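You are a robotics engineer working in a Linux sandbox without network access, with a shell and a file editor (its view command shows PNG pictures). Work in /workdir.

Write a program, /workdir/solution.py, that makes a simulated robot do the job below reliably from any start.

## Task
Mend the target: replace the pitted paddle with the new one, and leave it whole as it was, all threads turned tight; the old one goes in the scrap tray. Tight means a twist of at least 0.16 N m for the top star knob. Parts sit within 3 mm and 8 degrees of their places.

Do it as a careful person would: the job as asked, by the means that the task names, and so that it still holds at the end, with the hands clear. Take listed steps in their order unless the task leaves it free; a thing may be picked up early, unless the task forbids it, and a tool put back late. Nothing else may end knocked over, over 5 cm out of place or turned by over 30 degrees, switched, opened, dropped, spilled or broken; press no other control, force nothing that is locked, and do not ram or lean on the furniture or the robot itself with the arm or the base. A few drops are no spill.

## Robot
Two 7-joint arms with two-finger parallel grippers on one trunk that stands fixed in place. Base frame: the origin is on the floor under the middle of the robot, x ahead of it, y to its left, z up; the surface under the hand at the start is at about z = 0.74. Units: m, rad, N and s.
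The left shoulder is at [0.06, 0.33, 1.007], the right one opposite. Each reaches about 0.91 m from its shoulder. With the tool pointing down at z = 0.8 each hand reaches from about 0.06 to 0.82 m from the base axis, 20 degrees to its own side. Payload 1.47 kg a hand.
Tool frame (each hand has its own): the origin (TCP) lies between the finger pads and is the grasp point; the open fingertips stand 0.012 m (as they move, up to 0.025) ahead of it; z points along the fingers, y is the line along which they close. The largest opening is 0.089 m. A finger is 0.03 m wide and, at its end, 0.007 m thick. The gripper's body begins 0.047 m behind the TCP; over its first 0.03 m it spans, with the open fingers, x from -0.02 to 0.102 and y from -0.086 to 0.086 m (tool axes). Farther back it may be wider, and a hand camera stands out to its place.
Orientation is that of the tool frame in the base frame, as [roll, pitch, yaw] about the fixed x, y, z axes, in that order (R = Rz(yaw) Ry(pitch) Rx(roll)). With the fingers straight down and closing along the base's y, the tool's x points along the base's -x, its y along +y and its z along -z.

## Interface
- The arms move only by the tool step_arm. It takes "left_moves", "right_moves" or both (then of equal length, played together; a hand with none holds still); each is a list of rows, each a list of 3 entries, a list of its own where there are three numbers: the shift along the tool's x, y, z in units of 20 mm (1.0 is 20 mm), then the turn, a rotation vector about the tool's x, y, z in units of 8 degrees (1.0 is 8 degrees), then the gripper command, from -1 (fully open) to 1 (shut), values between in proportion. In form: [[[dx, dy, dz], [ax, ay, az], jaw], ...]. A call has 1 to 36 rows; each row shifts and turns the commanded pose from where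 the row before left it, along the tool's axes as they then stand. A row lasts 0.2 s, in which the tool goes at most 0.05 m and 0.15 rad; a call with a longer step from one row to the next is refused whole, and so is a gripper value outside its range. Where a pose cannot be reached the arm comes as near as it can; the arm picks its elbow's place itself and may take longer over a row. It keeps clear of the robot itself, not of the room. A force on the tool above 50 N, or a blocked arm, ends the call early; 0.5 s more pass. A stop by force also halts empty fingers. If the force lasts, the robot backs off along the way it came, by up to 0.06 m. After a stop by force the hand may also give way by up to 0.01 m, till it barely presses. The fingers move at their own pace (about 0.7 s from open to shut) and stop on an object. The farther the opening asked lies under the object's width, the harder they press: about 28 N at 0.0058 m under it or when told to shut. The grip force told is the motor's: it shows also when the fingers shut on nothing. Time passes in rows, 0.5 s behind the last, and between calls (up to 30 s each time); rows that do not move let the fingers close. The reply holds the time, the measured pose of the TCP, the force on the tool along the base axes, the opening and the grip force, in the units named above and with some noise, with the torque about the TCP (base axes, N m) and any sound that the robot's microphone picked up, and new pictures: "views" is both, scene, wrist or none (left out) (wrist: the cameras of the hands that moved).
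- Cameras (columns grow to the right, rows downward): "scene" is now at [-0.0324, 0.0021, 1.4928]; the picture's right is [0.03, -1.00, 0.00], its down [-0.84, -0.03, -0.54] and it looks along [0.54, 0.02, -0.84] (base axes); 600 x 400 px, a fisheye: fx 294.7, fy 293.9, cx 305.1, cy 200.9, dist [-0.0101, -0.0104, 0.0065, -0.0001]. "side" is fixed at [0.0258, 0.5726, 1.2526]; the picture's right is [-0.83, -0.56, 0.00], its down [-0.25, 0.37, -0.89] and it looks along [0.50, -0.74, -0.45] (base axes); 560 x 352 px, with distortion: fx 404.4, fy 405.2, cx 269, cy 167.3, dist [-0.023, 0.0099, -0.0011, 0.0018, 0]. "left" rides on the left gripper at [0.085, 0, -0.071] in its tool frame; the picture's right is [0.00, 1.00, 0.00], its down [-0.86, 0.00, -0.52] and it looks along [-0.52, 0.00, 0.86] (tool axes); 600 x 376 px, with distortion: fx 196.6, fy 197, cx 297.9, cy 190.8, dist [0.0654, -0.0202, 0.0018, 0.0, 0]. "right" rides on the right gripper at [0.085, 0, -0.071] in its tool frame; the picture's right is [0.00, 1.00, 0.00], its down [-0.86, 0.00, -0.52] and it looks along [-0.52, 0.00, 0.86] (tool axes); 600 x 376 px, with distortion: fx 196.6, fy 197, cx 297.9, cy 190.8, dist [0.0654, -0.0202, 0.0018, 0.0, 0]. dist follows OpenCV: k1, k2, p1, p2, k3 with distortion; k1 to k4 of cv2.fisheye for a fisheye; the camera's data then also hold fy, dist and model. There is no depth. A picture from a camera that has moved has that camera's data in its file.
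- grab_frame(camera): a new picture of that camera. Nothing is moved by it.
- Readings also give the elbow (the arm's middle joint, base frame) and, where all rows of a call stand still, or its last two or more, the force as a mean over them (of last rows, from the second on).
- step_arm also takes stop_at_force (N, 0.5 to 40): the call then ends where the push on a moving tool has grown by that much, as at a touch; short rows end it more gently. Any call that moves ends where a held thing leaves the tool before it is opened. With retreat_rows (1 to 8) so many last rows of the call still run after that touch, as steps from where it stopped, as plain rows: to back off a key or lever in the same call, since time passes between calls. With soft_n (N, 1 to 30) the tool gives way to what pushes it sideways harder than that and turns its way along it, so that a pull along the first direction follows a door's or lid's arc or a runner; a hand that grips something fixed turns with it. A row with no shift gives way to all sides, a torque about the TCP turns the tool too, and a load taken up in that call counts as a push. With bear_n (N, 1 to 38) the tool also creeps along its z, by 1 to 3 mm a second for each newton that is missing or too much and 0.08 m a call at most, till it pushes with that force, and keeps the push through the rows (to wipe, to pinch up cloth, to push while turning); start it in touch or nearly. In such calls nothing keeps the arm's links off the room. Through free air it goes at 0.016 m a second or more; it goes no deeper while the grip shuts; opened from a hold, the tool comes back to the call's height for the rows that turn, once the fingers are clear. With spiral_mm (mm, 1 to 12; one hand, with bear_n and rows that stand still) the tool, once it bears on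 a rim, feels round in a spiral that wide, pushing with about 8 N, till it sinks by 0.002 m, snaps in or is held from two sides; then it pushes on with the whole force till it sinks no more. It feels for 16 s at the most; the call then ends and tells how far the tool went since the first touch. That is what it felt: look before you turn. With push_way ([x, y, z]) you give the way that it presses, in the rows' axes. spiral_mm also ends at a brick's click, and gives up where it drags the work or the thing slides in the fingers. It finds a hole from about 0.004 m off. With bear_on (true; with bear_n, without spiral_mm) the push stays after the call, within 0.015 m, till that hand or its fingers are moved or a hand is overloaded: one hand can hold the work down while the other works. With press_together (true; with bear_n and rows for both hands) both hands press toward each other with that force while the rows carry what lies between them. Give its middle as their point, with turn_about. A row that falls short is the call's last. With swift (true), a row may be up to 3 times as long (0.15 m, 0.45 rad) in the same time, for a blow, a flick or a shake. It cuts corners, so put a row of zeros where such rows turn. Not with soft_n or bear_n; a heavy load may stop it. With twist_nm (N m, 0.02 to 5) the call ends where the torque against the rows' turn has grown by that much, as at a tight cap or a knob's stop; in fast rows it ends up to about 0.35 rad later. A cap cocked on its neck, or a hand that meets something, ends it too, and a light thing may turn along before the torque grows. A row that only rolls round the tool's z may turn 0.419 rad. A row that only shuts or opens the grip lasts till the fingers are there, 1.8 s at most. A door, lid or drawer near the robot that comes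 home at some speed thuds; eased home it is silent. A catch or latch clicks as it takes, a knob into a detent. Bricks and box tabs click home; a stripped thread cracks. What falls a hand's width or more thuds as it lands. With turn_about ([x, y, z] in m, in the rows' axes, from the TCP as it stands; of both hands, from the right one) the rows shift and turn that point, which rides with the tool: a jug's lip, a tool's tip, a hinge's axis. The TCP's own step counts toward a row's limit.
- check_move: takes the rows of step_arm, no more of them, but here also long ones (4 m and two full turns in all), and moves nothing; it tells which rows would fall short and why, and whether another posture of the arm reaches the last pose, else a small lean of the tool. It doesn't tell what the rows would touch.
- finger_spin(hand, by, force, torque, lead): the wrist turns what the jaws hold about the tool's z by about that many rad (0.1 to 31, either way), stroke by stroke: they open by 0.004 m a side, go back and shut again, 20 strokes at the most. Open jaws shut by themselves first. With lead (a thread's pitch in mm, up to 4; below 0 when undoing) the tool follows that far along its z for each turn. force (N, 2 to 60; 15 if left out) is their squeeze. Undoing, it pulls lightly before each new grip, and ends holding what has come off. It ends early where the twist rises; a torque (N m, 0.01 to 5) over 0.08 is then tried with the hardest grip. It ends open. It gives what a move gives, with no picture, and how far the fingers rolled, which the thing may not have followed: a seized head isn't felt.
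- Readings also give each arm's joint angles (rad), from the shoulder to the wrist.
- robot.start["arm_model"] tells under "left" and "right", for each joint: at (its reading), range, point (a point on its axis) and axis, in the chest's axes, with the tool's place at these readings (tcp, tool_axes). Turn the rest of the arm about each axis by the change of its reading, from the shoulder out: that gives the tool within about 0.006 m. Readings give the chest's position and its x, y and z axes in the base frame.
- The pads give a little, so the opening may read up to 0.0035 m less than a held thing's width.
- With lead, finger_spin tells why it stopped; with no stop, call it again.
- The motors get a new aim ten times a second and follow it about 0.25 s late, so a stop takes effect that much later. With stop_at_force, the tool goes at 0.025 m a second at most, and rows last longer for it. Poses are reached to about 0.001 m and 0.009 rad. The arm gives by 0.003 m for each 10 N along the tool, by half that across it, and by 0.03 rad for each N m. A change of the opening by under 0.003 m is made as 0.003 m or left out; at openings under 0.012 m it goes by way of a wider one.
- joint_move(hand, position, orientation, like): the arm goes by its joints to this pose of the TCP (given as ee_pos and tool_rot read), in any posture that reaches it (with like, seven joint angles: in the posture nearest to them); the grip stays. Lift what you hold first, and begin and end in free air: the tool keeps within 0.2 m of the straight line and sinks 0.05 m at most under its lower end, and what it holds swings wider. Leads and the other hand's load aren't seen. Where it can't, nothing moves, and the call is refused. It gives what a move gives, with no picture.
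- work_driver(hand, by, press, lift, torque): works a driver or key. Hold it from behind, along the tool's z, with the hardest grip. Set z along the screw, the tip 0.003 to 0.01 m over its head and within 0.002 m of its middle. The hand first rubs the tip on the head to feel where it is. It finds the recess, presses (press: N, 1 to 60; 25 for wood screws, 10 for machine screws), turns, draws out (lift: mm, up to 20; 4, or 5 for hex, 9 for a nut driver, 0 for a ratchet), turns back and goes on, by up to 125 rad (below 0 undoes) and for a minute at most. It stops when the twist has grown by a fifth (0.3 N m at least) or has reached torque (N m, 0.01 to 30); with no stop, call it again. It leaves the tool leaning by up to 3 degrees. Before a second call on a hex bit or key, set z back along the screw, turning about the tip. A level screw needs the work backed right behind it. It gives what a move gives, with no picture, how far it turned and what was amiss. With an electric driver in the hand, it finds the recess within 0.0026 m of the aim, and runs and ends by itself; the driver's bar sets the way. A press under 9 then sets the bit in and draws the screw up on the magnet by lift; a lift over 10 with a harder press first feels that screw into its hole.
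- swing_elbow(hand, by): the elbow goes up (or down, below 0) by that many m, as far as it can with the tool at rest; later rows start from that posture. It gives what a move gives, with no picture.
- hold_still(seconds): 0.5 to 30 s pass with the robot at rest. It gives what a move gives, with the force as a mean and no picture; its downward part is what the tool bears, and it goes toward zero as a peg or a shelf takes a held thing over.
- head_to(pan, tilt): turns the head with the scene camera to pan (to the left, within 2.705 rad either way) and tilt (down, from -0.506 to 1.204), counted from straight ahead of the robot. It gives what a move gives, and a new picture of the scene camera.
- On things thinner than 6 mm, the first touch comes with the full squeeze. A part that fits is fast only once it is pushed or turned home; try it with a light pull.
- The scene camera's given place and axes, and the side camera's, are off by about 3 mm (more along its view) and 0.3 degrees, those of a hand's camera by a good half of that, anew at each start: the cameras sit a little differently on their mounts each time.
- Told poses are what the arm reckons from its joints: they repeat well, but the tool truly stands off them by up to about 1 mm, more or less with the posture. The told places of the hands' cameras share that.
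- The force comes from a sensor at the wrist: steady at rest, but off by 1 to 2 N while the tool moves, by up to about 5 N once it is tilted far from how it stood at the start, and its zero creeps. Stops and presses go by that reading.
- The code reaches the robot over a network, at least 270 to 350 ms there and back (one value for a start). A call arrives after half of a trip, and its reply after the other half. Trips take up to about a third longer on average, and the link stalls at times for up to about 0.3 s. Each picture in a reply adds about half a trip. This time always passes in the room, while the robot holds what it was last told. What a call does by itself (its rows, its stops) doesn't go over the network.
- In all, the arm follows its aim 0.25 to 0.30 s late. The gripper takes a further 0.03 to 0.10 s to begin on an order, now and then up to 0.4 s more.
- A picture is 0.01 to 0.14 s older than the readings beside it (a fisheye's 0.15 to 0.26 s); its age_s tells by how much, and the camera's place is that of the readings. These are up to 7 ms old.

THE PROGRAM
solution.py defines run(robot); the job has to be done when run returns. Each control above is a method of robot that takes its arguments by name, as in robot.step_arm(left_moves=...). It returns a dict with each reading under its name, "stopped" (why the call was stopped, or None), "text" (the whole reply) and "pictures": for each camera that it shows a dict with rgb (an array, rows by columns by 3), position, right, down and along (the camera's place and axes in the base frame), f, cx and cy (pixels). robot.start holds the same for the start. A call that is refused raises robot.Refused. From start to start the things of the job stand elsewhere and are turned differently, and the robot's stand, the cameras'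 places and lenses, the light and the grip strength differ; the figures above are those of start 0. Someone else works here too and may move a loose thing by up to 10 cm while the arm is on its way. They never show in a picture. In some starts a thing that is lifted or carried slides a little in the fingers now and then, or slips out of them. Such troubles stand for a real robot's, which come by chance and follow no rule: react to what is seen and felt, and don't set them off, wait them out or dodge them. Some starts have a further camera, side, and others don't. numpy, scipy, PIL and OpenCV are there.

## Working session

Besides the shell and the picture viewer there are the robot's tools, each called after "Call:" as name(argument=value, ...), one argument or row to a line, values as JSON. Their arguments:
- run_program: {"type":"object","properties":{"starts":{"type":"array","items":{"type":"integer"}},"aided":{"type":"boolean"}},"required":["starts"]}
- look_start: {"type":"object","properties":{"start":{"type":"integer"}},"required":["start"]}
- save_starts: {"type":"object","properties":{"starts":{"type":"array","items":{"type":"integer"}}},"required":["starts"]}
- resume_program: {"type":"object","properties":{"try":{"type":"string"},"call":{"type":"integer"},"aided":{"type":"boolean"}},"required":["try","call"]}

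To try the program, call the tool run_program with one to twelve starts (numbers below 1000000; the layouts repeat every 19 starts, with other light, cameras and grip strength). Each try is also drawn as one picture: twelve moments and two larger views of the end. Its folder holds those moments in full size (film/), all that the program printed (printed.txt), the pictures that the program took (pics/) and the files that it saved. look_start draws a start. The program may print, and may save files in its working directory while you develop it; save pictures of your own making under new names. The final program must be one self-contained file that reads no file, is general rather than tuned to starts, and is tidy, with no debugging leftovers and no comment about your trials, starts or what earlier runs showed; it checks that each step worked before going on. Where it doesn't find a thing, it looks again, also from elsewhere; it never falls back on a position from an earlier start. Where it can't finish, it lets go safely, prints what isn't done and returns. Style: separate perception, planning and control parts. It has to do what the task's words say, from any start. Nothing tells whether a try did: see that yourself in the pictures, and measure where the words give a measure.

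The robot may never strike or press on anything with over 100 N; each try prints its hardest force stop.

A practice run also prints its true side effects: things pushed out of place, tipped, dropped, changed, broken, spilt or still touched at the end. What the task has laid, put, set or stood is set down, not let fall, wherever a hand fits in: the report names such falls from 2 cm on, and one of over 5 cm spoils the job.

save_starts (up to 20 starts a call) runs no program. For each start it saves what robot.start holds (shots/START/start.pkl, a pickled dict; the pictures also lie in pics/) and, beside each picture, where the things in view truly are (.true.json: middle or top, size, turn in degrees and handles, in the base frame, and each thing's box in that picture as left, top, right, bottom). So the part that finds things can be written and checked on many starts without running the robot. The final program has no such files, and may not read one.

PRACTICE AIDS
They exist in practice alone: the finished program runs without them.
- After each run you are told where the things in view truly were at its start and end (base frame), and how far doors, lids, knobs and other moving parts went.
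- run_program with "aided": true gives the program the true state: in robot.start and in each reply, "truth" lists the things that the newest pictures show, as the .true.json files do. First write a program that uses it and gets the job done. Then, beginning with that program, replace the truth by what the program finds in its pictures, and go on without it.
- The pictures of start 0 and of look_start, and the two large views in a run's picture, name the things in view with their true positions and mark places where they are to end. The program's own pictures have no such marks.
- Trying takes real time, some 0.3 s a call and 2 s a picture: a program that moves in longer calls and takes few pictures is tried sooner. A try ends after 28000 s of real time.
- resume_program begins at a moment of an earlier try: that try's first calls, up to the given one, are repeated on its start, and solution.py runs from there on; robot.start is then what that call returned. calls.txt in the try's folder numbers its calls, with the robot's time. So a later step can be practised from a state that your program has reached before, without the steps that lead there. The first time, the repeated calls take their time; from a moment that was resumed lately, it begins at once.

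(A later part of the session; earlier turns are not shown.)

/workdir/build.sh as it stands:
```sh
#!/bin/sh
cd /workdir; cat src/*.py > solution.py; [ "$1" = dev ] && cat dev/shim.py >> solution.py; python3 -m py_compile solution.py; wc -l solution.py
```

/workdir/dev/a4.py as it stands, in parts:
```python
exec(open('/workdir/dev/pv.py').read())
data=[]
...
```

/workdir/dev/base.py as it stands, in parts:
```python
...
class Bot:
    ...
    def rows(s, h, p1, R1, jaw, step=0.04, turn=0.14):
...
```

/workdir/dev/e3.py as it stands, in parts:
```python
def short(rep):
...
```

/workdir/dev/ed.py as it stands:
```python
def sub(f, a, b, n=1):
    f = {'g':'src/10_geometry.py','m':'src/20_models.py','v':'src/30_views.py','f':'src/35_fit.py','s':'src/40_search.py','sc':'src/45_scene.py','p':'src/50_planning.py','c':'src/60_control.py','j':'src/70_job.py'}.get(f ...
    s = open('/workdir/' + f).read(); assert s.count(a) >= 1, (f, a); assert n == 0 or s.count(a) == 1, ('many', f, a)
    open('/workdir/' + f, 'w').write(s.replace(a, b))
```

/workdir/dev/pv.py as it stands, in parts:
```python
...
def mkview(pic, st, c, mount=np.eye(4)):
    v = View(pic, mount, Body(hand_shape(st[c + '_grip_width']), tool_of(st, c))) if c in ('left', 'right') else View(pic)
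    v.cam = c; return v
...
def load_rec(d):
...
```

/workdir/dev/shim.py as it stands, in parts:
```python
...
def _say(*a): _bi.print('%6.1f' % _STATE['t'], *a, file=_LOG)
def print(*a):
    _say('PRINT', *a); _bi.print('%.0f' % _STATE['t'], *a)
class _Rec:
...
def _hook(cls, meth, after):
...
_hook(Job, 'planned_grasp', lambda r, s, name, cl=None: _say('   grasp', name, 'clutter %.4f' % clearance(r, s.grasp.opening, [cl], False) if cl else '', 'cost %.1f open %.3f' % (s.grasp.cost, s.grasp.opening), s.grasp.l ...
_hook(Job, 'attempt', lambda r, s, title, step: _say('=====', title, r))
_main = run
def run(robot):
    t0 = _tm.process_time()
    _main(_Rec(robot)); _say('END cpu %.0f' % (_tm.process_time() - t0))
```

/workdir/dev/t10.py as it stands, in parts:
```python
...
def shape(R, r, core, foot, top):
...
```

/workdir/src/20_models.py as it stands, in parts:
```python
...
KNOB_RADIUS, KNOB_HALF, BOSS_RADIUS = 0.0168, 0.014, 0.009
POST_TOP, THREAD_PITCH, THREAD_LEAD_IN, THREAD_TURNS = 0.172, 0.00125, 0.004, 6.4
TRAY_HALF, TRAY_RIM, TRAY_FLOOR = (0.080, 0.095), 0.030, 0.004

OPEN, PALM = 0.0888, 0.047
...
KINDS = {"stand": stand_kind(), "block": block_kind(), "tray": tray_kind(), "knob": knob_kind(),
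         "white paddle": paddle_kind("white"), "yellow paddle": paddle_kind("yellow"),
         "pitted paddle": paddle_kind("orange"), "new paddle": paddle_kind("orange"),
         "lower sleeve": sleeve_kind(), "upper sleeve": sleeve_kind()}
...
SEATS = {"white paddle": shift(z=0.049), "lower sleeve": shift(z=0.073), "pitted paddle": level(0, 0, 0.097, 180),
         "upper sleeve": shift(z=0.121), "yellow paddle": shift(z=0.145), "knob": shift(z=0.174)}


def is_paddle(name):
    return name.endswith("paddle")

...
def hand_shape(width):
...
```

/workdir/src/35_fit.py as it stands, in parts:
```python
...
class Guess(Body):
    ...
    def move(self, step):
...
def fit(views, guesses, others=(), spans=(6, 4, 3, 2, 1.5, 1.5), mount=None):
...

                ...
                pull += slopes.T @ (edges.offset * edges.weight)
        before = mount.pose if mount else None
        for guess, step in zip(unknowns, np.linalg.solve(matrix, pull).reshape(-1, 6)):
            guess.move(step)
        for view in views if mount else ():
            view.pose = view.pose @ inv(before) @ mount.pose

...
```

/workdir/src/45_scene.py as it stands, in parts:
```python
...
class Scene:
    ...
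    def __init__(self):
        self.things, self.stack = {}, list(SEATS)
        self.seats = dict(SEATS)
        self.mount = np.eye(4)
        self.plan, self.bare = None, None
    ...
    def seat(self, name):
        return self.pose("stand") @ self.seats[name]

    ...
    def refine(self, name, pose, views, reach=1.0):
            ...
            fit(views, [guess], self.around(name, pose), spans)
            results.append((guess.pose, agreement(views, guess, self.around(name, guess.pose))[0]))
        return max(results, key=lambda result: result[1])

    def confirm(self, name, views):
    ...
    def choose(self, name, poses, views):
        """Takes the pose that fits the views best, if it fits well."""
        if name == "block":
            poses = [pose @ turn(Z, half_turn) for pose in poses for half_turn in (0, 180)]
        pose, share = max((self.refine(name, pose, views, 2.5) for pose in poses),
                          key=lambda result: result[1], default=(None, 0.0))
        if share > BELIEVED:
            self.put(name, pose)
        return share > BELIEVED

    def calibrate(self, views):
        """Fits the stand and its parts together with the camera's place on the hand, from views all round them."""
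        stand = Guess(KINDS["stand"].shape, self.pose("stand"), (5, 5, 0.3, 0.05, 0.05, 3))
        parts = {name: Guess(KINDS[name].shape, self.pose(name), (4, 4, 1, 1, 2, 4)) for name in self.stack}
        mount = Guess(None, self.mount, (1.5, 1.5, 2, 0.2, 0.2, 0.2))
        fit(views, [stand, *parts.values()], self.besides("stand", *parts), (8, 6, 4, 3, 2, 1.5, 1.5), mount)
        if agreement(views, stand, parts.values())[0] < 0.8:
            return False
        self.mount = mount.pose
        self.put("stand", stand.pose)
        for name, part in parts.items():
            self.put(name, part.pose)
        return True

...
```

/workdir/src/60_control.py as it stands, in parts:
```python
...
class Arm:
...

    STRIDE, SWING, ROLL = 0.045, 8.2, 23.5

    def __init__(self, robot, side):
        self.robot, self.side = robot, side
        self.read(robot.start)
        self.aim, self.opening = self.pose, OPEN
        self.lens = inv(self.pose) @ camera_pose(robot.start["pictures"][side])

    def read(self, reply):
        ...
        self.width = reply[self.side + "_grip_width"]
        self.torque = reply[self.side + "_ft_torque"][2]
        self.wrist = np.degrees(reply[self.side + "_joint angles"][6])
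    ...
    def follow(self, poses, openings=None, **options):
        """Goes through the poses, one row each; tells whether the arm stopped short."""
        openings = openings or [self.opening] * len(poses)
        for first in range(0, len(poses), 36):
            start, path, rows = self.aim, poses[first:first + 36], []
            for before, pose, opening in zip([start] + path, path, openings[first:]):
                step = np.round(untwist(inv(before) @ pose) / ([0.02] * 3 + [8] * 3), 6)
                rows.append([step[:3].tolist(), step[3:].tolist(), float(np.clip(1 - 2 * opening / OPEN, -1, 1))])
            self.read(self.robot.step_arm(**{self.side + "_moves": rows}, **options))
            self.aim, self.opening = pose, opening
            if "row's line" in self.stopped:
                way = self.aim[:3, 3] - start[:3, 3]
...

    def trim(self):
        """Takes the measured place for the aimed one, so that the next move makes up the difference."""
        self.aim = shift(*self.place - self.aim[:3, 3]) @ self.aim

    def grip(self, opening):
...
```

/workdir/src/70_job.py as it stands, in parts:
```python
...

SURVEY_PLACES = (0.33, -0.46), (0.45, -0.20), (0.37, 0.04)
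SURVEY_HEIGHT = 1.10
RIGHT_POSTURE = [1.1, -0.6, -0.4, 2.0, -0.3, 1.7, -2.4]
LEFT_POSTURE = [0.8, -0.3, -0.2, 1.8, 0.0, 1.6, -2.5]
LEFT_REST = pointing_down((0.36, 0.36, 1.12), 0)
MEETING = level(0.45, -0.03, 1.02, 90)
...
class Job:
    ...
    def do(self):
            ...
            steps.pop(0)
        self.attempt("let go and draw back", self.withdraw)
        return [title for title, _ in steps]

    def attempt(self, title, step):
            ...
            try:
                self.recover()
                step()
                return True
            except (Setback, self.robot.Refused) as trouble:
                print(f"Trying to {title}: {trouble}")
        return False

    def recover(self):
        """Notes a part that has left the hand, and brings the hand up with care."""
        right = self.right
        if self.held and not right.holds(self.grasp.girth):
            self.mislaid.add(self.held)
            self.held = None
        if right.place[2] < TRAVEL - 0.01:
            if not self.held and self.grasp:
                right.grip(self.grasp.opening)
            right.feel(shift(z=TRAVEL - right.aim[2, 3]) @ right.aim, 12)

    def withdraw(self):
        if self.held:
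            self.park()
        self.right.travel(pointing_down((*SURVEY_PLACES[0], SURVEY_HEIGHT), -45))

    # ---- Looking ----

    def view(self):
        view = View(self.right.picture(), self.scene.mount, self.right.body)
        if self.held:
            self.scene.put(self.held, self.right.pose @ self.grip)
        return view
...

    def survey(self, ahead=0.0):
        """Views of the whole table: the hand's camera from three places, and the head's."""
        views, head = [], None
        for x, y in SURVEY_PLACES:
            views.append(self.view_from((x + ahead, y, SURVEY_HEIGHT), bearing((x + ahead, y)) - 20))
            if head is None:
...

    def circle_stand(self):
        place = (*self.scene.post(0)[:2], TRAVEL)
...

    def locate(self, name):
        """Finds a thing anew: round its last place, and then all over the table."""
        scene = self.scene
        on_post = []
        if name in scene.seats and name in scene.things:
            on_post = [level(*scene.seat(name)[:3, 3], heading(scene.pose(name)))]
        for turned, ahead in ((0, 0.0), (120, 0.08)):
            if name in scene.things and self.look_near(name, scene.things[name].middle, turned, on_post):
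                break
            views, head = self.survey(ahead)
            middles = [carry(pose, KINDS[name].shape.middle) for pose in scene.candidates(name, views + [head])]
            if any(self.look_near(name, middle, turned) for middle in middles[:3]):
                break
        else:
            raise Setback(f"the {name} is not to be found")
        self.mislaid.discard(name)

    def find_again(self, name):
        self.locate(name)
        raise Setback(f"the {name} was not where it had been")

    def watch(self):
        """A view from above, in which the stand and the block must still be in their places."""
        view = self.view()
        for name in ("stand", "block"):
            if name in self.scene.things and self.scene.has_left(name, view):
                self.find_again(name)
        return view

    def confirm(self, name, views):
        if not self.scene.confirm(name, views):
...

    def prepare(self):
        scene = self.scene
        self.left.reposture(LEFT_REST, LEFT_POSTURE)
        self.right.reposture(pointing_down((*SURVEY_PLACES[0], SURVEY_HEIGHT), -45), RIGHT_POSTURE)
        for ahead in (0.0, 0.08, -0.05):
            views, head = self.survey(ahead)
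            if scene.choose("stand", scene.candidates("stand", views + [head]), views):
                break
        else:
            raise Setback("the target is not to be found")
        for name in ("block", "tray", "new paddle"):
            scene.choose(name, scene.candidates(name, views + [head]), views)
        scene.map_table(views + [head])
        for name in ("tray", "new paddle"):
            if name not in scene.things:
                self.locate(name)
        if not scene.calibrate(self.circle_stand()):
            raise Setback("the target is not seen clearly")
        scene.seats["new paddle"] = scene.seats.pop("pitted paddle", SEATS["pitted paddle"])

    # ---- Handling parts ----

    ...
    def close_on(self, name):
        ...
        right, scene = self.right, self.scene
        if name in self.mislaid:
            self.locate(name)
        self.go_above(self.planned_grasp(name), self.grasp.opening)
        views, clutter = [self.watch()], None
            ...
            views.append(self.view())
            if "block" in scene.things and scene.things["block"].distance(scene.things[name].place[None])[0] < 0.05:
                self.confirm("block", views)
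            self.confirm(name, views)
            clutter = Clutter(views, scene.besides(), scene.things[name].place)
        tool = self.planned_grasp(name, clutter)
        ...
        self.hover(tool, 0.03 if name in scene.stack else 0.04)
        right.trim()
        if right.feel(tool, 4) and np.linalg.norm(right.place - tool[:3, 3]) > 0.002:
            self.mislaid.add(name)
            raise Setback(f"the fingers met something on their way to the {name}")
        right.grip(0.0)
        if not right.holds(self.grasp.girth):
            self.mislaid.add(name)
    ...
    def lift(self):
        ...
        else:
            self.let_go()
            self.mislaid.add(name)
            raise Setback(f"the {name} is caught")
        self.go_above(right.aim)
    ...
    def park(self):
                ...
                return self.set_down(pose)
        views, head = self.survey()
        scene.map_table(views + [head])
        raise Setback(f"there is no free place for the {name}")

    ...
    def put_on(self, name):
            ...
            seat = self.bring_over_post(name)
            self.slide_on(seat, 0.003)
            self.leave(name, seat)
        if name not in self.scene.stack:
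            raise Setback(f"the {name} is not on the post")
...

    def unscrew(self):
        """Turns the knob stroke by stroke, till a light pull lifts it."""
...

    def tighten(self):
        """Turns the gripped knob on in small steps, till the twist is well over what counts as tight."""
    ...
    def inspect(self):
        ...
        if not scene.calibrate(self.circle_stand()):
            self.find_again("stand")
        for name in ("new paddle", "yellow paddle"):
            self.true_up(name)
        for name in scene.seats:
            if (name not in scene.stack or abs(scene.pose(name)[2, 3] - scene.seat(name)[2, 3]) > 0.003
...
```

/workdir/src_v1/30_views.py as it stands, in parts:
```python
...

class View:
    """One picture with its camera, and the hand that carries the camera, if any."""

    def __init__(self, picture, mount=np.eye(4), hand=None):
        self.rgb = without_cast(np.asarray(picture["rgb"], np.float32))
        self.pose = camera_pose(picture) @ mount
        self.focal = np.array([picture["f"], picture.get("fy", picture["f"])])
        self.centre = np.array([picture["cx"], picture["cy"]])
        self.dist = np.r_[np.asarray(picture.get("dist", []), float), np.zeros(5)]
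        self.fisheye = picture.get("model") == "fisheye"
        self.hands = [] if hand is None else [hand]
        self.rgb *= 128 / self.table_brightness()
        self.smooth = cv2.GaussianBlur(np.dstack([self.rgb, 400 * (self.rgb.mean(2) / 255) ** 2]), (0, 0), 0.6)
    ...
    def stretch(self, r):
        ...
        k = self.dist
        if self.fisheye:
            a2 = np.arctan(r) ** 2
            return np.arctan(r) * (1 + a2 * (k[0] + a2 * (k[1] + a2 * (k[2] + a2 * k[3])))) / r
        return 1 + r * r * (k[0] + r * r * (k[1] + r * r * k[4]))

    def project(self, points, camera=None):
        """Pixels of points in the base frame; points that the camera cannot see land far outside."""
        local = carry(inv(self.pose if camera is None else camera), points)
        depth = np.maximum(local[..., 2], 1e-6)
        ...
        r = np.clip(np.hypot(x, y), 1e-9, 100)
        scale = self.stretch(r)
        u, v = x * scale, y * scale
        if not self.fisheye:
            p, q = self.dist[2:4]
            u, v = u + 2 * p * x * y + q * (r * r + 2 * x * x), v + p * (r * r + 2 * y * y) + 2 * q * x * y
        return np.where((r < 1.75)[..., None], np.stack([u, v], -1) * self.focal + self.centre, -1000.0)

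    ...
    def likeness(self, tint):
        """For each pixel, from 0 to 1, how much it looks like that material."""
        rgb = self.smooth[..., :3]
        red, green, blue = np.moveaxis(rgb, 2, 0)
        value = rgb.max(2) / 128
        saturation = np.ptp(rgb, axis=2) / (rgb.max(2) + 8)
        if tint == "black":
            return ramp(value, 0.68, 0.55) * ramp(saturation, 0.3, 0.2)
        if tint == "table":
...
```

```bash
cd /workdir; python3 - <<'EOF'
exec(open('dev/ed.py').read())
sub('m', '(0.080, 0.095), 0.030', '(0.078, 0.094), 0.030')
sub('m', '0.00125, 0.004, 6.4', '0.00125, 0.004, 6.0')
sub('m', '''         "upper sleeve": shift(z=0.121), "yellow paddle": shift(z=0.145), "knob": shift(z=0.174)}
''', '''         "upper sleeve": shift(z=0.121), "yellow paddle": shift(z=0.145), "knob": shift(z=0.174)}
AS_FOUND = tuple(SEATS)
AS_MENDED = tuple(name.replace("pitted", "new") for name in SEATS)
SEATS["new paddle"] = SEATS["pitted paddle"]
''')
# views: hand cameras only, mount can be changed
sub('v', '''class View:
    """One picture with its camera, and the hand that carries the camera, if any."""

    def __init__(self, picture, mount=np.eye(4), hand=None):
        self.rgb = without_cast(np.asarray(picture["rgb"], np.float32))
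        self.pose = camera_pose(picture) @ mount
''', '''class View:
    """One picture from a hand's camera; mount is how the camera truly sits against its told place."""

    def __init__(self, picture, mount, hand):
        self.rgb = without_cast(np.asarray(picture["rgb"], np.float32))
        self.told = camera_pose(picture)
        self.pose = self.told @ mount
''')
sub('v', '''        self.fisheye = picture.get("model") == "fisheye"
        self.hands = [] if hand is None else [hand]
''', '''        self.hands, self.likenesses = [hand], {}
''')
sub('v', '''        if self.fisheye:
            a2 = np.arctan(r) ** 2
            return np.arctan(r) * (1 + a2 * (k[0] + a2 * (k[1] + a2 * (k[2] + a2 * k[3])))) / r
''', '')
sub('v', '''        scale = self.stretch(r)
        u, v = x * scale, y * scale
        if not self.fisheye:
            p, q = self.dist[2:4]
            u, v = u + 2 * p * x * y + q * (r * r + 2 * x * x), v + p * (r * r + 2 * y * y) + 2 * q * x * y
''', '''        scale, (p, q) = self.stretch(r), self.dist[2:4]
        u = x * scale + 2 * p * x * y + q * (r * r + 2 * x * x)
        v = y * scale + 2 * q * x * y + p * (r * r + 2 * y * y)
''')
sub('v', 'def project(self, points, camera=None):', 'def project(self, points):')
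sub('v', 'inv(self.pose if camera is None else camera)', 'inv(self.pose)')
sub('v', '''        """For each pixel, from 0 to 1, how much it looks like that material."""
''', '''        """For each pixel, from 0 to 1, how much it looks like that material."""
        if tint not in self.likenesses:
            self.likenesses[tint] = self.classify(tint)
        return self.likenesses[tint]

    def classify(self, tint):
''')
sub('f', '''        before = mount.pose if mount else None
''', '')
sub('f', 'view.pose = view.pose @ inv(before) @ mount.pose', 'view.pose = view.told @ mount.pose')
s = open('src/35_fit.py').read()
s += '''

def colour_match(views, body, mark, others):
    """How much of a body's coloured mark, where it is in sight, has its colour in the views."""
    tint, shades = mark.tints[0], []
    points = carry(body.pose, np.vstack([p.middle + 0.7 * (p.skin(mark.radius / 6) - p.middle) for p in mark.prisms]))
    for view in views:
        pixels = view.project(points)
        own, seen = first_hit([body], view.eye, points)
        front, _ = first_hit(list(others) + view.hands, view.eye, points)
        shades += sample(view.likeness(tint), pixels[view.inside(pixels) & (seen == tint) & (own < front)]).tolist()
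    return np.mean(shades) if shades else 0.0
'''
open('src/35_fit.py', 'w').write(s)
sub('sc', '''        self.things, self.stack = {}, list(SEATS)
        self.seats = dict(SEATS)
''', '''        self.things, self.stack = {}, list(AS_FOUND)
''')
sub('sc', 'self.seats[', 'SEATS[', 0)
sub('sc', '''            results.append((guess.pose, agreement(views, guess, self.around(name, guess.pose))[0]))
        return max(results, key=lambda result: result[1])
''', '''            results.append((guess.pose, self.support(name, guess.pose, views)))
        return max(results, key=lambda result: result[1])

    def support(self, name, pose, views):
        """From 0 to 1, how well the views bear out a thing at a pose, by its outline and its colour."""
        kind, others = KINDS[name], self.around(name, pose)
        body = Body(kind.shape, pose)
        return agreement(views, body, others)[0] * ramp(colour_match(views, body, kind.mark, others), 0.1, 0.45)
''')
sub('sc', '''        if name == "block":
            poses = [pose @ turn(Z, half_turn) for pose in poses for half_turn in (0, 180)]
        pose, share = max((self.refine(name, pose, views, 2.5) for pose in poses),
                          key=lambda result: result[1], default=(None, 0.0))
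        if share > BELIEVED:
            self.put(name, pose)
        return share > BELIEVED
''', '''        pose, share = max((self.refine(name, pose, views, 2.5) for pose in poses),
                          key=lambda result: result[1], default=(None, 0.0))
        if share <= BELIEVED:
            return False
        if name == "stand":
            pose = max((pose, pose @ turn(Z, 180)), key=lambda stand: self.riders_seen(stand, views))
        elif name in FURNITURE:
            other = pose @ turn(Z, 90 if name == "tray" else 180)
            pose, _ = max((pose, share), self.refine(name, other, views, 2.5), key=lambda result: result[1])
        self.put(name, pose)
        return True

    def riders_seen(self, stand, views):
        """How well the views bear out the paddles on a stand at that pose; this tells its front from its back."""
        riders = self.riders(stand)
        guesses = [Guess(body.shape, body.pose, (1, 1, 1, 1, 2, 3)) for name, body in riders.items() if is_paddle(name)]
        fit(views, guesses, spans=(3, 2))
        return sum(agreement(views, guess, [g for g in guesses if g is not guess])[0] for guess in guesses)
''')
sub('sc', '''        self.mount = mount.pose
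''', '''        self.mount = mount.pose
''')
# control
sub('c', '''    STRIDE, SWING, ROLL = 0.045, 8.2, 23.5
''', '''    STRIDE, SWING, ROLL = 0.045, 8.2, 23.5
    UNITS = np.array([0.02] * 3 + [8.0] * 3)
    GRAIN = np.array([0.0001] * 3 + [0.01] * 3)
''')
sub('c', '''        """Goes through the poses, one row each; tells whether the arm stopped short."""''',
 '''        """Goes through the poses, one row each; tells whether the arm stopped short.

        The robot takes a row to the nearest grain, so what is left over is carried into the next row."""''')
sub('c', '''            start, path, rows = self.aim, poses[first:first + 36], []
            for before, pose, opening in zip([start] + path, path, openings[first:]):
                step = np.round(untwist(inv(before) @ pose) / ([0.02] * 3 + [8] * 3), 6)
                rows.append([step[:3].tolist(), step[3:].tolist(), float(np.clip(1 - 2 * opening / OPEN, -1, 1))])
            self.read(self.robot.step_arm(**{self.side + "_moves": rows}, **options))
            self.aim, self.opening = pose, opening
''', '''            start, end, rows = self.aim, self.aim, []
            for pose, opening in zip(poses[first:first + 36], openings[first:]):
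                step = np.round(untwist(inv(end) @ pose) / self.GRAIN) * self.GRAIN
                end = end @ twist(step)
                rows.append((step / self.UNITS).reshape(2, 3).tolist() + [float(np.clip(1 - 2 * opening / OPEN, -1, 1))])
            self.read(self.robot.step_arm(**{self.side + "_moves": rows}, **options))
            self.aim, self.opening = end, opening
''')
sub('c', '''    def trim(self):
        """Takes the measured place for the aimed one, so that the next move makes up the difference."""
        self.aim = shift(*self.place - self.aim[:3, 3]) @ self.aim
''', '''    def trimmed(self, target):
        """A target moved sideways by as much as the hand now falls short of its aim."""
        return shift(*self.aim[:2, 3] - self.place[:2]) @ target
''')
sub('c', '''        self.torque = reply''', '''        self.force = np.array(reply[self.side + "_contact_force"])
        self.torque = reply''')
# job
sub('j', '''SURVEY_PLACES = (0.33, -0.46), (0.45, -0.20), (0.37, 0.04)
SURVEY_HEIGHT = 1.10
''', '''SURVEY_HEIGHT = 1.10
SURVEY_POSES = (0.32, -0.36, -15), (0.33, 0.0, 0), (0.54, -0.06, 180), (0.55, -0.42, 180)
RIGHT_REST = pointing_down((0.32, -0.36, SURVEY_HEIGHT), -15)
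''')
sub('j', 'pointing_down((0.36, 0.36, 1.12), 0)', 'pointing_down((0.38, 0.48, 1.12), 0)')
sub('j', 'self.right.travel(pointing_down((*SURVEY_PLACES[0], SURVEY_HEIGHT), -45))', 'self.right.travel(RIGHT_REST)')
s = open('src/70_job.py').read()
def between(s, a, b, new):
    i, j = s.index(a), s.index(b); return s[:i] + new + s[j:]
s = between(s, '    def recover(self):', '    def withdraw', '''    def recover(self):
        """Gives up a part that has left the hand or is caught, and brings the hand up with care."""
        right = self.right
        if self.held:
            self.scene.put(self.held, right.pose @ self.grip)
            if not right.holds(self.grasp.girth) or self.held == "knob" and "knob" in self.scene.stack:
                self.abandon()
        if right.place[2] < TRAVEL - 0.01:
            if self.grasp and not self.held:
                right.grip(self.grasp.opening)
            for force in (6, 9):
                if not right.feel(shift(z=TRAVEL - right.aim[2, 3]) @ right.aim, force):
                    return
            if self.held:
                self.abandon()
            raise Setback("the hand is caught")

    def abandon(self):
        self.mislaid.add(self.held)
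        self.let_go()

''')
s = between(s, '    def survey(self', '    def circle_stand', '''    def survey(self, ahead=0.0):
        """Views of the whole table, from its near side and from its far side."""
        return [self.view_from((x + ahead, y, SURVEY_HEIGHT), yaw) for x, y, yaw in SURVEY_POSES]

''')
s = between(s, '    def locate(self', '    def confirm', '''    def locate(self, name):
        """Finds a thing anew: on the post or round its last place, and then all over the table."""
        scene = self.scene
        on_post = []
        if name in SEATS and name in scene.things:
            on_post = [level(*scene.seat(name)[:2, 3], height, heading(scene.pose(name)))
                       for height in (scene.seat(name)[2, 3], scene.post(POST_TOP + 0.01)[2])]
        for turned, ahead in ((0, 0.0), (120, 0.06)):
            if name in scene.things and self.look_near(name, scene.things[name].middle, turned, on_post):
                break
            middles = [carry(pose, KINDS[name].shape.middle) for pose in scene.candidates(name, self.survey(ahead))]
            if any(self.look_near(name, middle, turned) for middle in middles[:3]):
                break
        else:
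            raise Setback(f"the {name} is not to be found")
        self.mislaid.discard(name)

    def watch(self):
        """A view in which the stand must still be in its place."""
        view = self.view()
        if self.scene.has_left("stand", view):
            self.mislaid.add("stand")
            raise Setback("the stand is not where it was")
        return view

''')
s = s.replace('''            self.find_again(name)

    def check_grip''', '''            self.mislaid.add(name)
            raise Setback(f"the {name} is not where it was")

    def check_grip''')
s = between(s, '    def prepare(self):', '    # ---- Handling parts', '''    def prepare(self):
        scene = self.scene
        self.left.reposture(LEFT_REST, LEFT_POSTURE)
        self.right.reposture(RIGHT_REST, RIGHT_POSTURE)
        for ahead in (0.0, 0.06, 0.12):
            views = self.survey(ahead)
            if scene.choose("stand", scene.candidates("stand", views), views) and scene.calibrate(self.circle_stand()):
                break
        else:
            raise Setback("the target is not to be found")
        for view in views:
            view.pose = view.told @ scene.mount
        for name in ("block", "tray", "new paddle"):
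            scene.choose(name, scene.candidates(name, views), views)
        scene.map_table(views)
        for name in ("tray", "new paddle"):
            if name not in scene.things:
                self.locate(name)

''')
s = between(s, '    def unscrew(self):', '    def tighten', '''    def comes_off(self):
        """Tries the gripped knob with a light pull."""
        right, before = self.right, self.right.aim
        if not all(right.feel(shift(z=0.003) @ before, 3, 0.0015) for _ in range(1 + (right.force[2] > 1.5))):
            return True
        right.move(before)
        return False

    def unscrew(self):
        """Turns the knob stroke by stroke, till a light pull lifts it."""
        right, axis = self.right, self.scene.post(0)
        last, turned = bearing(axis) - 15, 0.0
        self.knob_tight = False
        while turned < 2 * THREAD_TURNS * 360:
            stroke = max(last - right.yaw, 0)
            seized = right.follow(right.arc(right.aim, axis, stroke, BRISK, THREAD_PITCH),
                                  twist_nm=0.2 if turned > 90 else 0.5)
            turned += stroke
            if self.comes_off():
                return
            if seized:
                break
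            self.regrip_knob(last - STROKE)
        raise Setback("the knob does not come off")

    def screw_on(self):
        right, scene, name = self.right, self.scene, "knob"
        seat = self.bring_over_post(name)
        start = shift(z=scene.post(POST_TOP - THREAD_LEAD_IN + KNOB_HALF)[2] - seat[2, 3]) @ seat
        self.slide_on(start, 0.002)
        axis, full = scene.post(0), THREAD_TURNS * 360
        turned, hitches = 0.0, 0
        while turned < 1.5 * full and hitches < 3 and not self.knob_tight:
            yaw, step = right.yaw, BRISK if 0 < turned < full - 180 - STROKE else GENTLE
            stopped = right.follow(right.arc(right.aim, axis, -STROKE, step)[:36], bear_n=3, twist_nm=0.1)
            turned, hitches = turned + yaw - right.yaw, hitches + stopped
            self.regrip_knob(bearing(axis) - 15)
            self.knob_tight = stopped and turned > 0.75 * full and self.tighten()
        if not self.knob_tight:
            raise Setback("the knob does not run down its thread")
        self.let_go()
        scene.put(name, scene.seat(name))
        self.go_above(right.aim)

''')
s = s.replace('''            self.find_again("stand")''', '''            self.mislaid.add("stand")
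            raise Setback("the stand is not where it was")''').replace('for name in scene.seats:', 'for name in AS_MENDED:')
s = s.replace('''        if name in self.mislaid:
            self.locate(name)
''', '')
s = s.replace('''                self.recover()
                step()
''', '''                self.recover()
                for name in KINDS:
                    if name in self.mislaid:
                        self.locate(name)
                step()
''').replace('''        self.attempt("let go and draw back", self.withdraw)
''', '''        self.mislaid.clear()
        self.attempt("let go and draw back", self.withdraw)
''')
open('src/70_job.py', 'w').write(s)
sub('j', '''            self.locate(name)
            raise Setback(f"there is no room''', '''            self.mislaid.add(name)
            raise Setback(f"there is no room''')
sub('j', '''            if "block" in scene.things and scene.things["block"].distance(scene.things[name].place[None])[0] < 0.05:
                self.confirm("block", views)
''', '''            if "block" in scene.things and scene.things["block"].distance(scene.things[name].place[None])[0] < 0.05:
                if not scene.confirm("block", views):
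                    scene.choose("block", scene.candidates("block", views), views)
''')
sub('j', '''        right.trim()
        if right.feel(tool, 4) and''', '''        if right.feel(right.trimmed(tool), 4) and''')
sub('j', '''            self.let_go()
            self.mislaid.add(name)
            raise Setback(f"the {name} is caught")''', '''            self.abandon()
            raise Setback(f"the {name} is caught")''')
sub('j', '''        views, head = self.survey()
        scene.map_table(views + [head])
''', '''        scene.map_table(self.survey())
''')
sub('j', '''        right.trim()
        right.feel(shift(z=entry + 0.004) @ seated, 3)
''', '''        right.feel(right.trimmed(shift(z=entry + 0.004) @ seated), 3)
''')
sub('j', '''            self.slide_on(seat, 0.003)
''', '''            self.slide_on(seat, 0.003)
            self.watch()
''')
sub('dev/shim.py', '''    _main(_Rec(robot)); _say''', '''    try: _main(_Rec(robot))
    except Exception: _say('CRASH', _tb.format_exc()); _bi.print('CRASH')
    _say''')
sub('dev/shim.py', "_bi.print('%.0f' % _STATE['t'], *a)", "_STATE['n'] = _STATE.get('n', 0) + 1; _STATE['n'] < 4 and _bi.print('%.0f' % _STATE['t'], *a)")
sub('dev/shim.py', "_hook(Job, 'attempt'", "_hook(Arm, 'follow', lambda r, s, *a: _say('      off', (untwist(inv(s.aim) @ s.pose)[3:]).round(1), ((s.place - s.aim[:3, 3]) * 1000).round(1)))\n_hook(Job, 'attempt'")
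sub('dev/pv.py', " if c in ('left', 'right') else View(pic)", "")
EOF
grep -n "find_again\|seats\|trim()" src/*.py; cat > dev/a5.py <<'EOF'
exec(open('/workdir/dev/pv.py').read())
R = load_rec('runs/013_start3')
pic=dict(R[4][2]['pictures']['right']); lens=Arm(type('r',(),{'start':R[0][2]}),'right').lens
V=[]
for x,y,yaw in SURVEY_POSES:
    T=pointing_down(within_reach((x,y,SURVEY_HEIGHT)),yaw); C=T@lens; print(wrist_yaw(T)-bearing(T[:3,3]))
    pic.update(position=C[:3,3],right=C[:3,0],down=C[:3,1],along=C[:3,2]); V.append(View(pic,np.eye(4),Body(hand_shape(0.0888),T)))
P=Plan(V,[],cell=0.04)
print(sum(sample(c,v.project(P.at(0.75))).round().astype(int) for v,c in zip(V,P.clear))[::-1,::-1])
# colour match statistics
for d in ('012_start4','012_start0'):
  R = load_rec('runs/'+d)
EOF
python3 dev/a5.py
```

```text
-8.418055344821994
-50.71059313749964
-209.35775354279127
-169.59228868750995
[[0 1 1 1 2 2 2 2 2 2 2 1 1 1 1 1 1 1 1 1 1 1 1 1 1 2 2 2 2]
 [0 0 1 1 1 2 2 2 2 2 2 2 1 1 1 1 0 1 1 1 1 1 1 1 2 2 2 2 2]
 [0 0 1 1 1 2 2 2 2 2 2 2 1 1 1 1 0 1 1 1 1 1 1 2 2 2 2 2 2]
 [0 0 0 1 1 2 2 2 2 3 3 3 3 2 2 2 1 2 2 2 2 3 3 3 3 3 3 3 2]
 [2 1 1 2 2 3 3 3 3 4 4 4 4 4 3 3 3 3 3 3 4 4 4 4 3 3 3 2 2]
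 [2 2 1 1 2 3 3 3 4 4 4 4 4 4 4 3 3 3 3 4 4 4 4 4 4 3 3 2 2]
 [2 2 2 1 2 3 3 4 4 4 4 4 4 4 4 4 3 4 4 4 4 4 4 4 4 4 3 2 2]
 [2 2 2 2 3 3 3 4 4 4 4 4 4 4 4 4 4 4 4 4 4 4 4 4 4 4 3 2 2]
 [2 2 2 2 2 3 4 4 4 4 4 4 4 4 4 4 4 4 4 4 4 4 4 4 4 4 3 2 2]
 [2 2 2 2 2 4 4 4 4 4 4 4 4 4 4 4 4 4 4 4 4 4 4 4 4 4 4 4 2]
 [2 2 2 2 3 4 4 4 4 4 4 4 4 4 4 4 4 4 4 4 4 4 4 4 4 4 4 3 3]
 [2 2 2 2 3 3 4 4 4 4 4 4 4 4 4 4 4 4 4 4 4 4 4 4 4 4 3 3 3]
 [2 2 2 3 3 3 4 4 4 4 4 4 4 4 4 4 4 4 4 4 4 4 4 4 4 4 3 3 3]
 [2 2 3 3 3 3 4 4 4 4 4 4 4 4 4 4 4 4 4 4 4 4 4 4 4 3 3 3 3]
 [2 3 3 3 3 3 3 4 4 4 4 4 4 4 3 3 4 4 4 4 4 4 4 4 3 3 2 2 3]
 [2 3 3 3 2 2 2 3 3 3 4 4 4 3 3 3 4 3 3 3 4 4 4 4 3 3 2 2 2]
 [3 3 3 2 2 2 2 3 3 3 3 2 2 2 3 3 4 3 3 3 3 4 4 3 3 3 2 2 2]
 [3 2 2 2 2 2 2 3 3 3 2 2 2 2 2 2 3 2 3 3 3 3 2 3 3 3 2 2 2]
 [1 1 1 1 1 1 1 2 2 1 1 1 1 1 1 1 2 1 1 1 1 1 2 2 3 3 3 2 2]]
```

```bash
cd /workdir; ls; ls src dev; wc -l src/*.py; cat build.sh; cat dev/shim.py
```

```text
__pycache__
build.sh
dev
dump.py
pics
runs
shots
solution.py
src
src_v1
start0
dev:
a1.py
a2.py
a3.py
a4.py
a5.py
b2.py
base.py
cal.pkl
cal2.pkl
cal3.pkl
e1.py
e10.py
e2.py
e3.py
e4.py
e5.py
e6.py
e7.py
e8.py
e9.py
ed.py
mont.py
pv.py
sheet.py
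shim.py
t1.py
t10.py
t2.py
t2b.py
t3.py
t4.py
t5.py
t6.py
t7.py
t8.py
t9.py
x0.pkl

src:
10_geometry.py
20_models.py
30_views.py
35_fit.py
40_search.py
45_scene.py
50_planning.py
60_control.py
70_job.py
  198 src/10_geometry.py
  119 src/20_models.py
  135 src/30_views.py
  128 src/35_fit.py
  102 src/40_search.py
  161 src/45_scene.py
  176 src/50_planning.py
  134 src/60_control.py
  498 src/70_job.py
 1651 total
#!/bin/sh
cd /workdir; cat src/*.py > solution.py; [ "$1" = dev ] && cat dev/shim.py >> solution.py; python3 -m py_compile solution.py; wc -l solution.py


# ---------------- dev shim (never in the final file) ----------------
import pickle as _pk, traceback as _tb, time as _tm, sys as _sys, builtins as _bi
np.set_printoptions(precision=4, suppress=True, linewidth=220)
_LOG = open('trace.txt', 'w', buffering=1); _STATE = {'t': 0.0, 'truth': {}}
def _say(*a): _bi.print('%6.1f' % _STATE['t'], *a, file=_LOG)
def print(*a):
    _say('PRINT', *a); _STATE['n'] = _STATE.get('n', 0) + 1; _STATE['n'] < 4 and _bi.print('%.0f' % _STATE['t'], *a)
class _Rec:
    def __init__(s, r):
        s._r = r; s.start = r.start; s.Refused = r.Refused; s._f = open('rec.pkl', 'wb'); _pk.dump(('start', {}, r.start), s._f); s._n = 0
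    def __getattr__(s, name):
        def call(**kw):
            s._n += 1
            try: rep = getattr(s._r, name)(**kw)
            except s.Refused as e:
                _pk.dump((name, kw, str(e)), s._f); _say('REFUSED', name, e); raise
            _pk.dump((name, kw, rep), s._f); s._f.flush()
            _STATE['t'] = rep.get('time_s', _STATE['t'])
            if name == 'grab_frame':
                _STATE['truth'] = [t for t in rep.get('truth', []) if 'centre' in t and 'yaw' in t]
            else:
                h = 'left' if 'left_moves' in kw or kw.get('hand') == 'left' else 'right'
                who = [f.name for f in _tb.extract_stack()[:-1] if f.name not in ('call', 'follow', 'run', 'attempt', 'do', '<lambda>', '<module>', 'run_path', '_run_code', '_run_module_code', '_run_module_as_main', 'wrapped', '_main')][-3:]
                opts = {k: v for k, v in kw.items() if not k.endswith('moves') and k not in ('push_way', 'position', 'orientation', 'like', 'hand')}
                extra = ' / '.join(l for l in rep['text'].split('\n') if not l.startswith(('left_', 'right_', 'chest', 'head', 'truth', 'time', 'left j', 'right j')))
                _say('#%d' % s._n, '.'.join(who), h[0], len(kw.get(h + '_moves', [])), opts or '', np.array(rep[h + '_ee_pos']), 'F', rep[h + '_contact_force'], 'Tz', rep[h + '_ft_torque'][2], 'w', rep[h + '_grip_width'], extra[:130].replace('stopped in row', 'STOP').replace('the force on the tool changed by as much as was asked; the commanded pose now lies on', 'force'))
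            return rep
        return call
_NAMES = {'stand': 'target stand', 'block': 'wooden peg block', 'tray': 'scrap tray', 'knob': 'top star knob', 'upper sleeve': 'brass sleeve', 'lower sleeve': 'brass sleeve'}
def _err(name, pose):
    c = carry(pose, (0.0405, 0, 0) if is_paddle(name) else (0, 0, {'stand': 0.086, 'block': 0.025, 'tray': 0.015}.get(name, 0)))
    T = [t for t in _STATE['truth'] if t['name'] == _NAMES.get(name, name)]
    if not T: return 'at %s yaw %.1f tilt %.1f' % (pose[:3, 3], heading(pose), tilt(pose))
    t = min(T, key=lambda t: np.linalg.norm(c - t['centre']))
    return 'at %s err %s yaw %.1f/%.0f tilt %.1f/%.0f' % (pose[:3, 3].round(3), ((c - t['centre']) * 1000).round(1), heading(pose), t['yaw'], tilt(pose), t['tilt'])
def _hook(cls, meth, after):
    f = getattr(cls, meth)
    def wrapped(*a, **k):
        r = f(*a, **k); after(r, *a); return r
    setattr(cls, meth, wrapped)
_hook(Scene, 'refine', lambda r, s, name, pose, views, *x: _say('   refine', name, len(views), '%.2f' % r[1], _err(name, r[0])))
_hook(Scene, 'calibrate', lambda r, s, v: _say('   calibrate', r, untwist(s.mount) * [1e3, 1e3, 1e3, 1, 1, 1], *['\n          %s %s' % (n, _err(n, s.pose(n))) for n in ['stand'] + s.stack]))
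_hook(Scene, 'grip_on', lambda r, s, name, view, tool, grip: _say('   grip_on', name, 'NONE' if r is None else 'change %s share %.2f %s' % (np.r_[(r - grip)[:3, 3] * 1000, untwist(r @ inv(grip))[3:]].round(1), agreement([view], Body(KINDS[name].shape, tool @ r), s.besides(name))[0], _err(name, tool @ r))))
_hook(Job, 'planned_grasp', lambda r, s, name, cl=None: _say('   grasp', name, 'clutter %.4f' % clearance(r, s.grasp.opening, [cl], False) if cl else '', 'cost %.1f open %.3f' % (s.grasp.cost, s.grasp.opening), s.grasp.local[:3, 3], 'yaw %.0f' % wrist_yaw(r), 'room %.4f' % clearance(r, s.grasp.opening, s.scene.besides(name))))
_hook(Arm, 'follow', lambda r, s, *a: _say('      off', (untwist(inv(s.aim) @ s.pose)[3:]).round(1), ((s.place - s.aim[:3, 3]) * 1000).round(1)))
_hook(Job, 'attempt', lambda r, s, title, step: _say('=====', title, r))
_main = run
def run(robot):
    t0 = _tm.process_time()
    try: _main(_Rec(robot))
    except Exception: _say('CRASH', _tb.format_exc()); _bi.print('CRASH')
    _say('END cpu %.0f' % (_tm.process_time() - t0))
```

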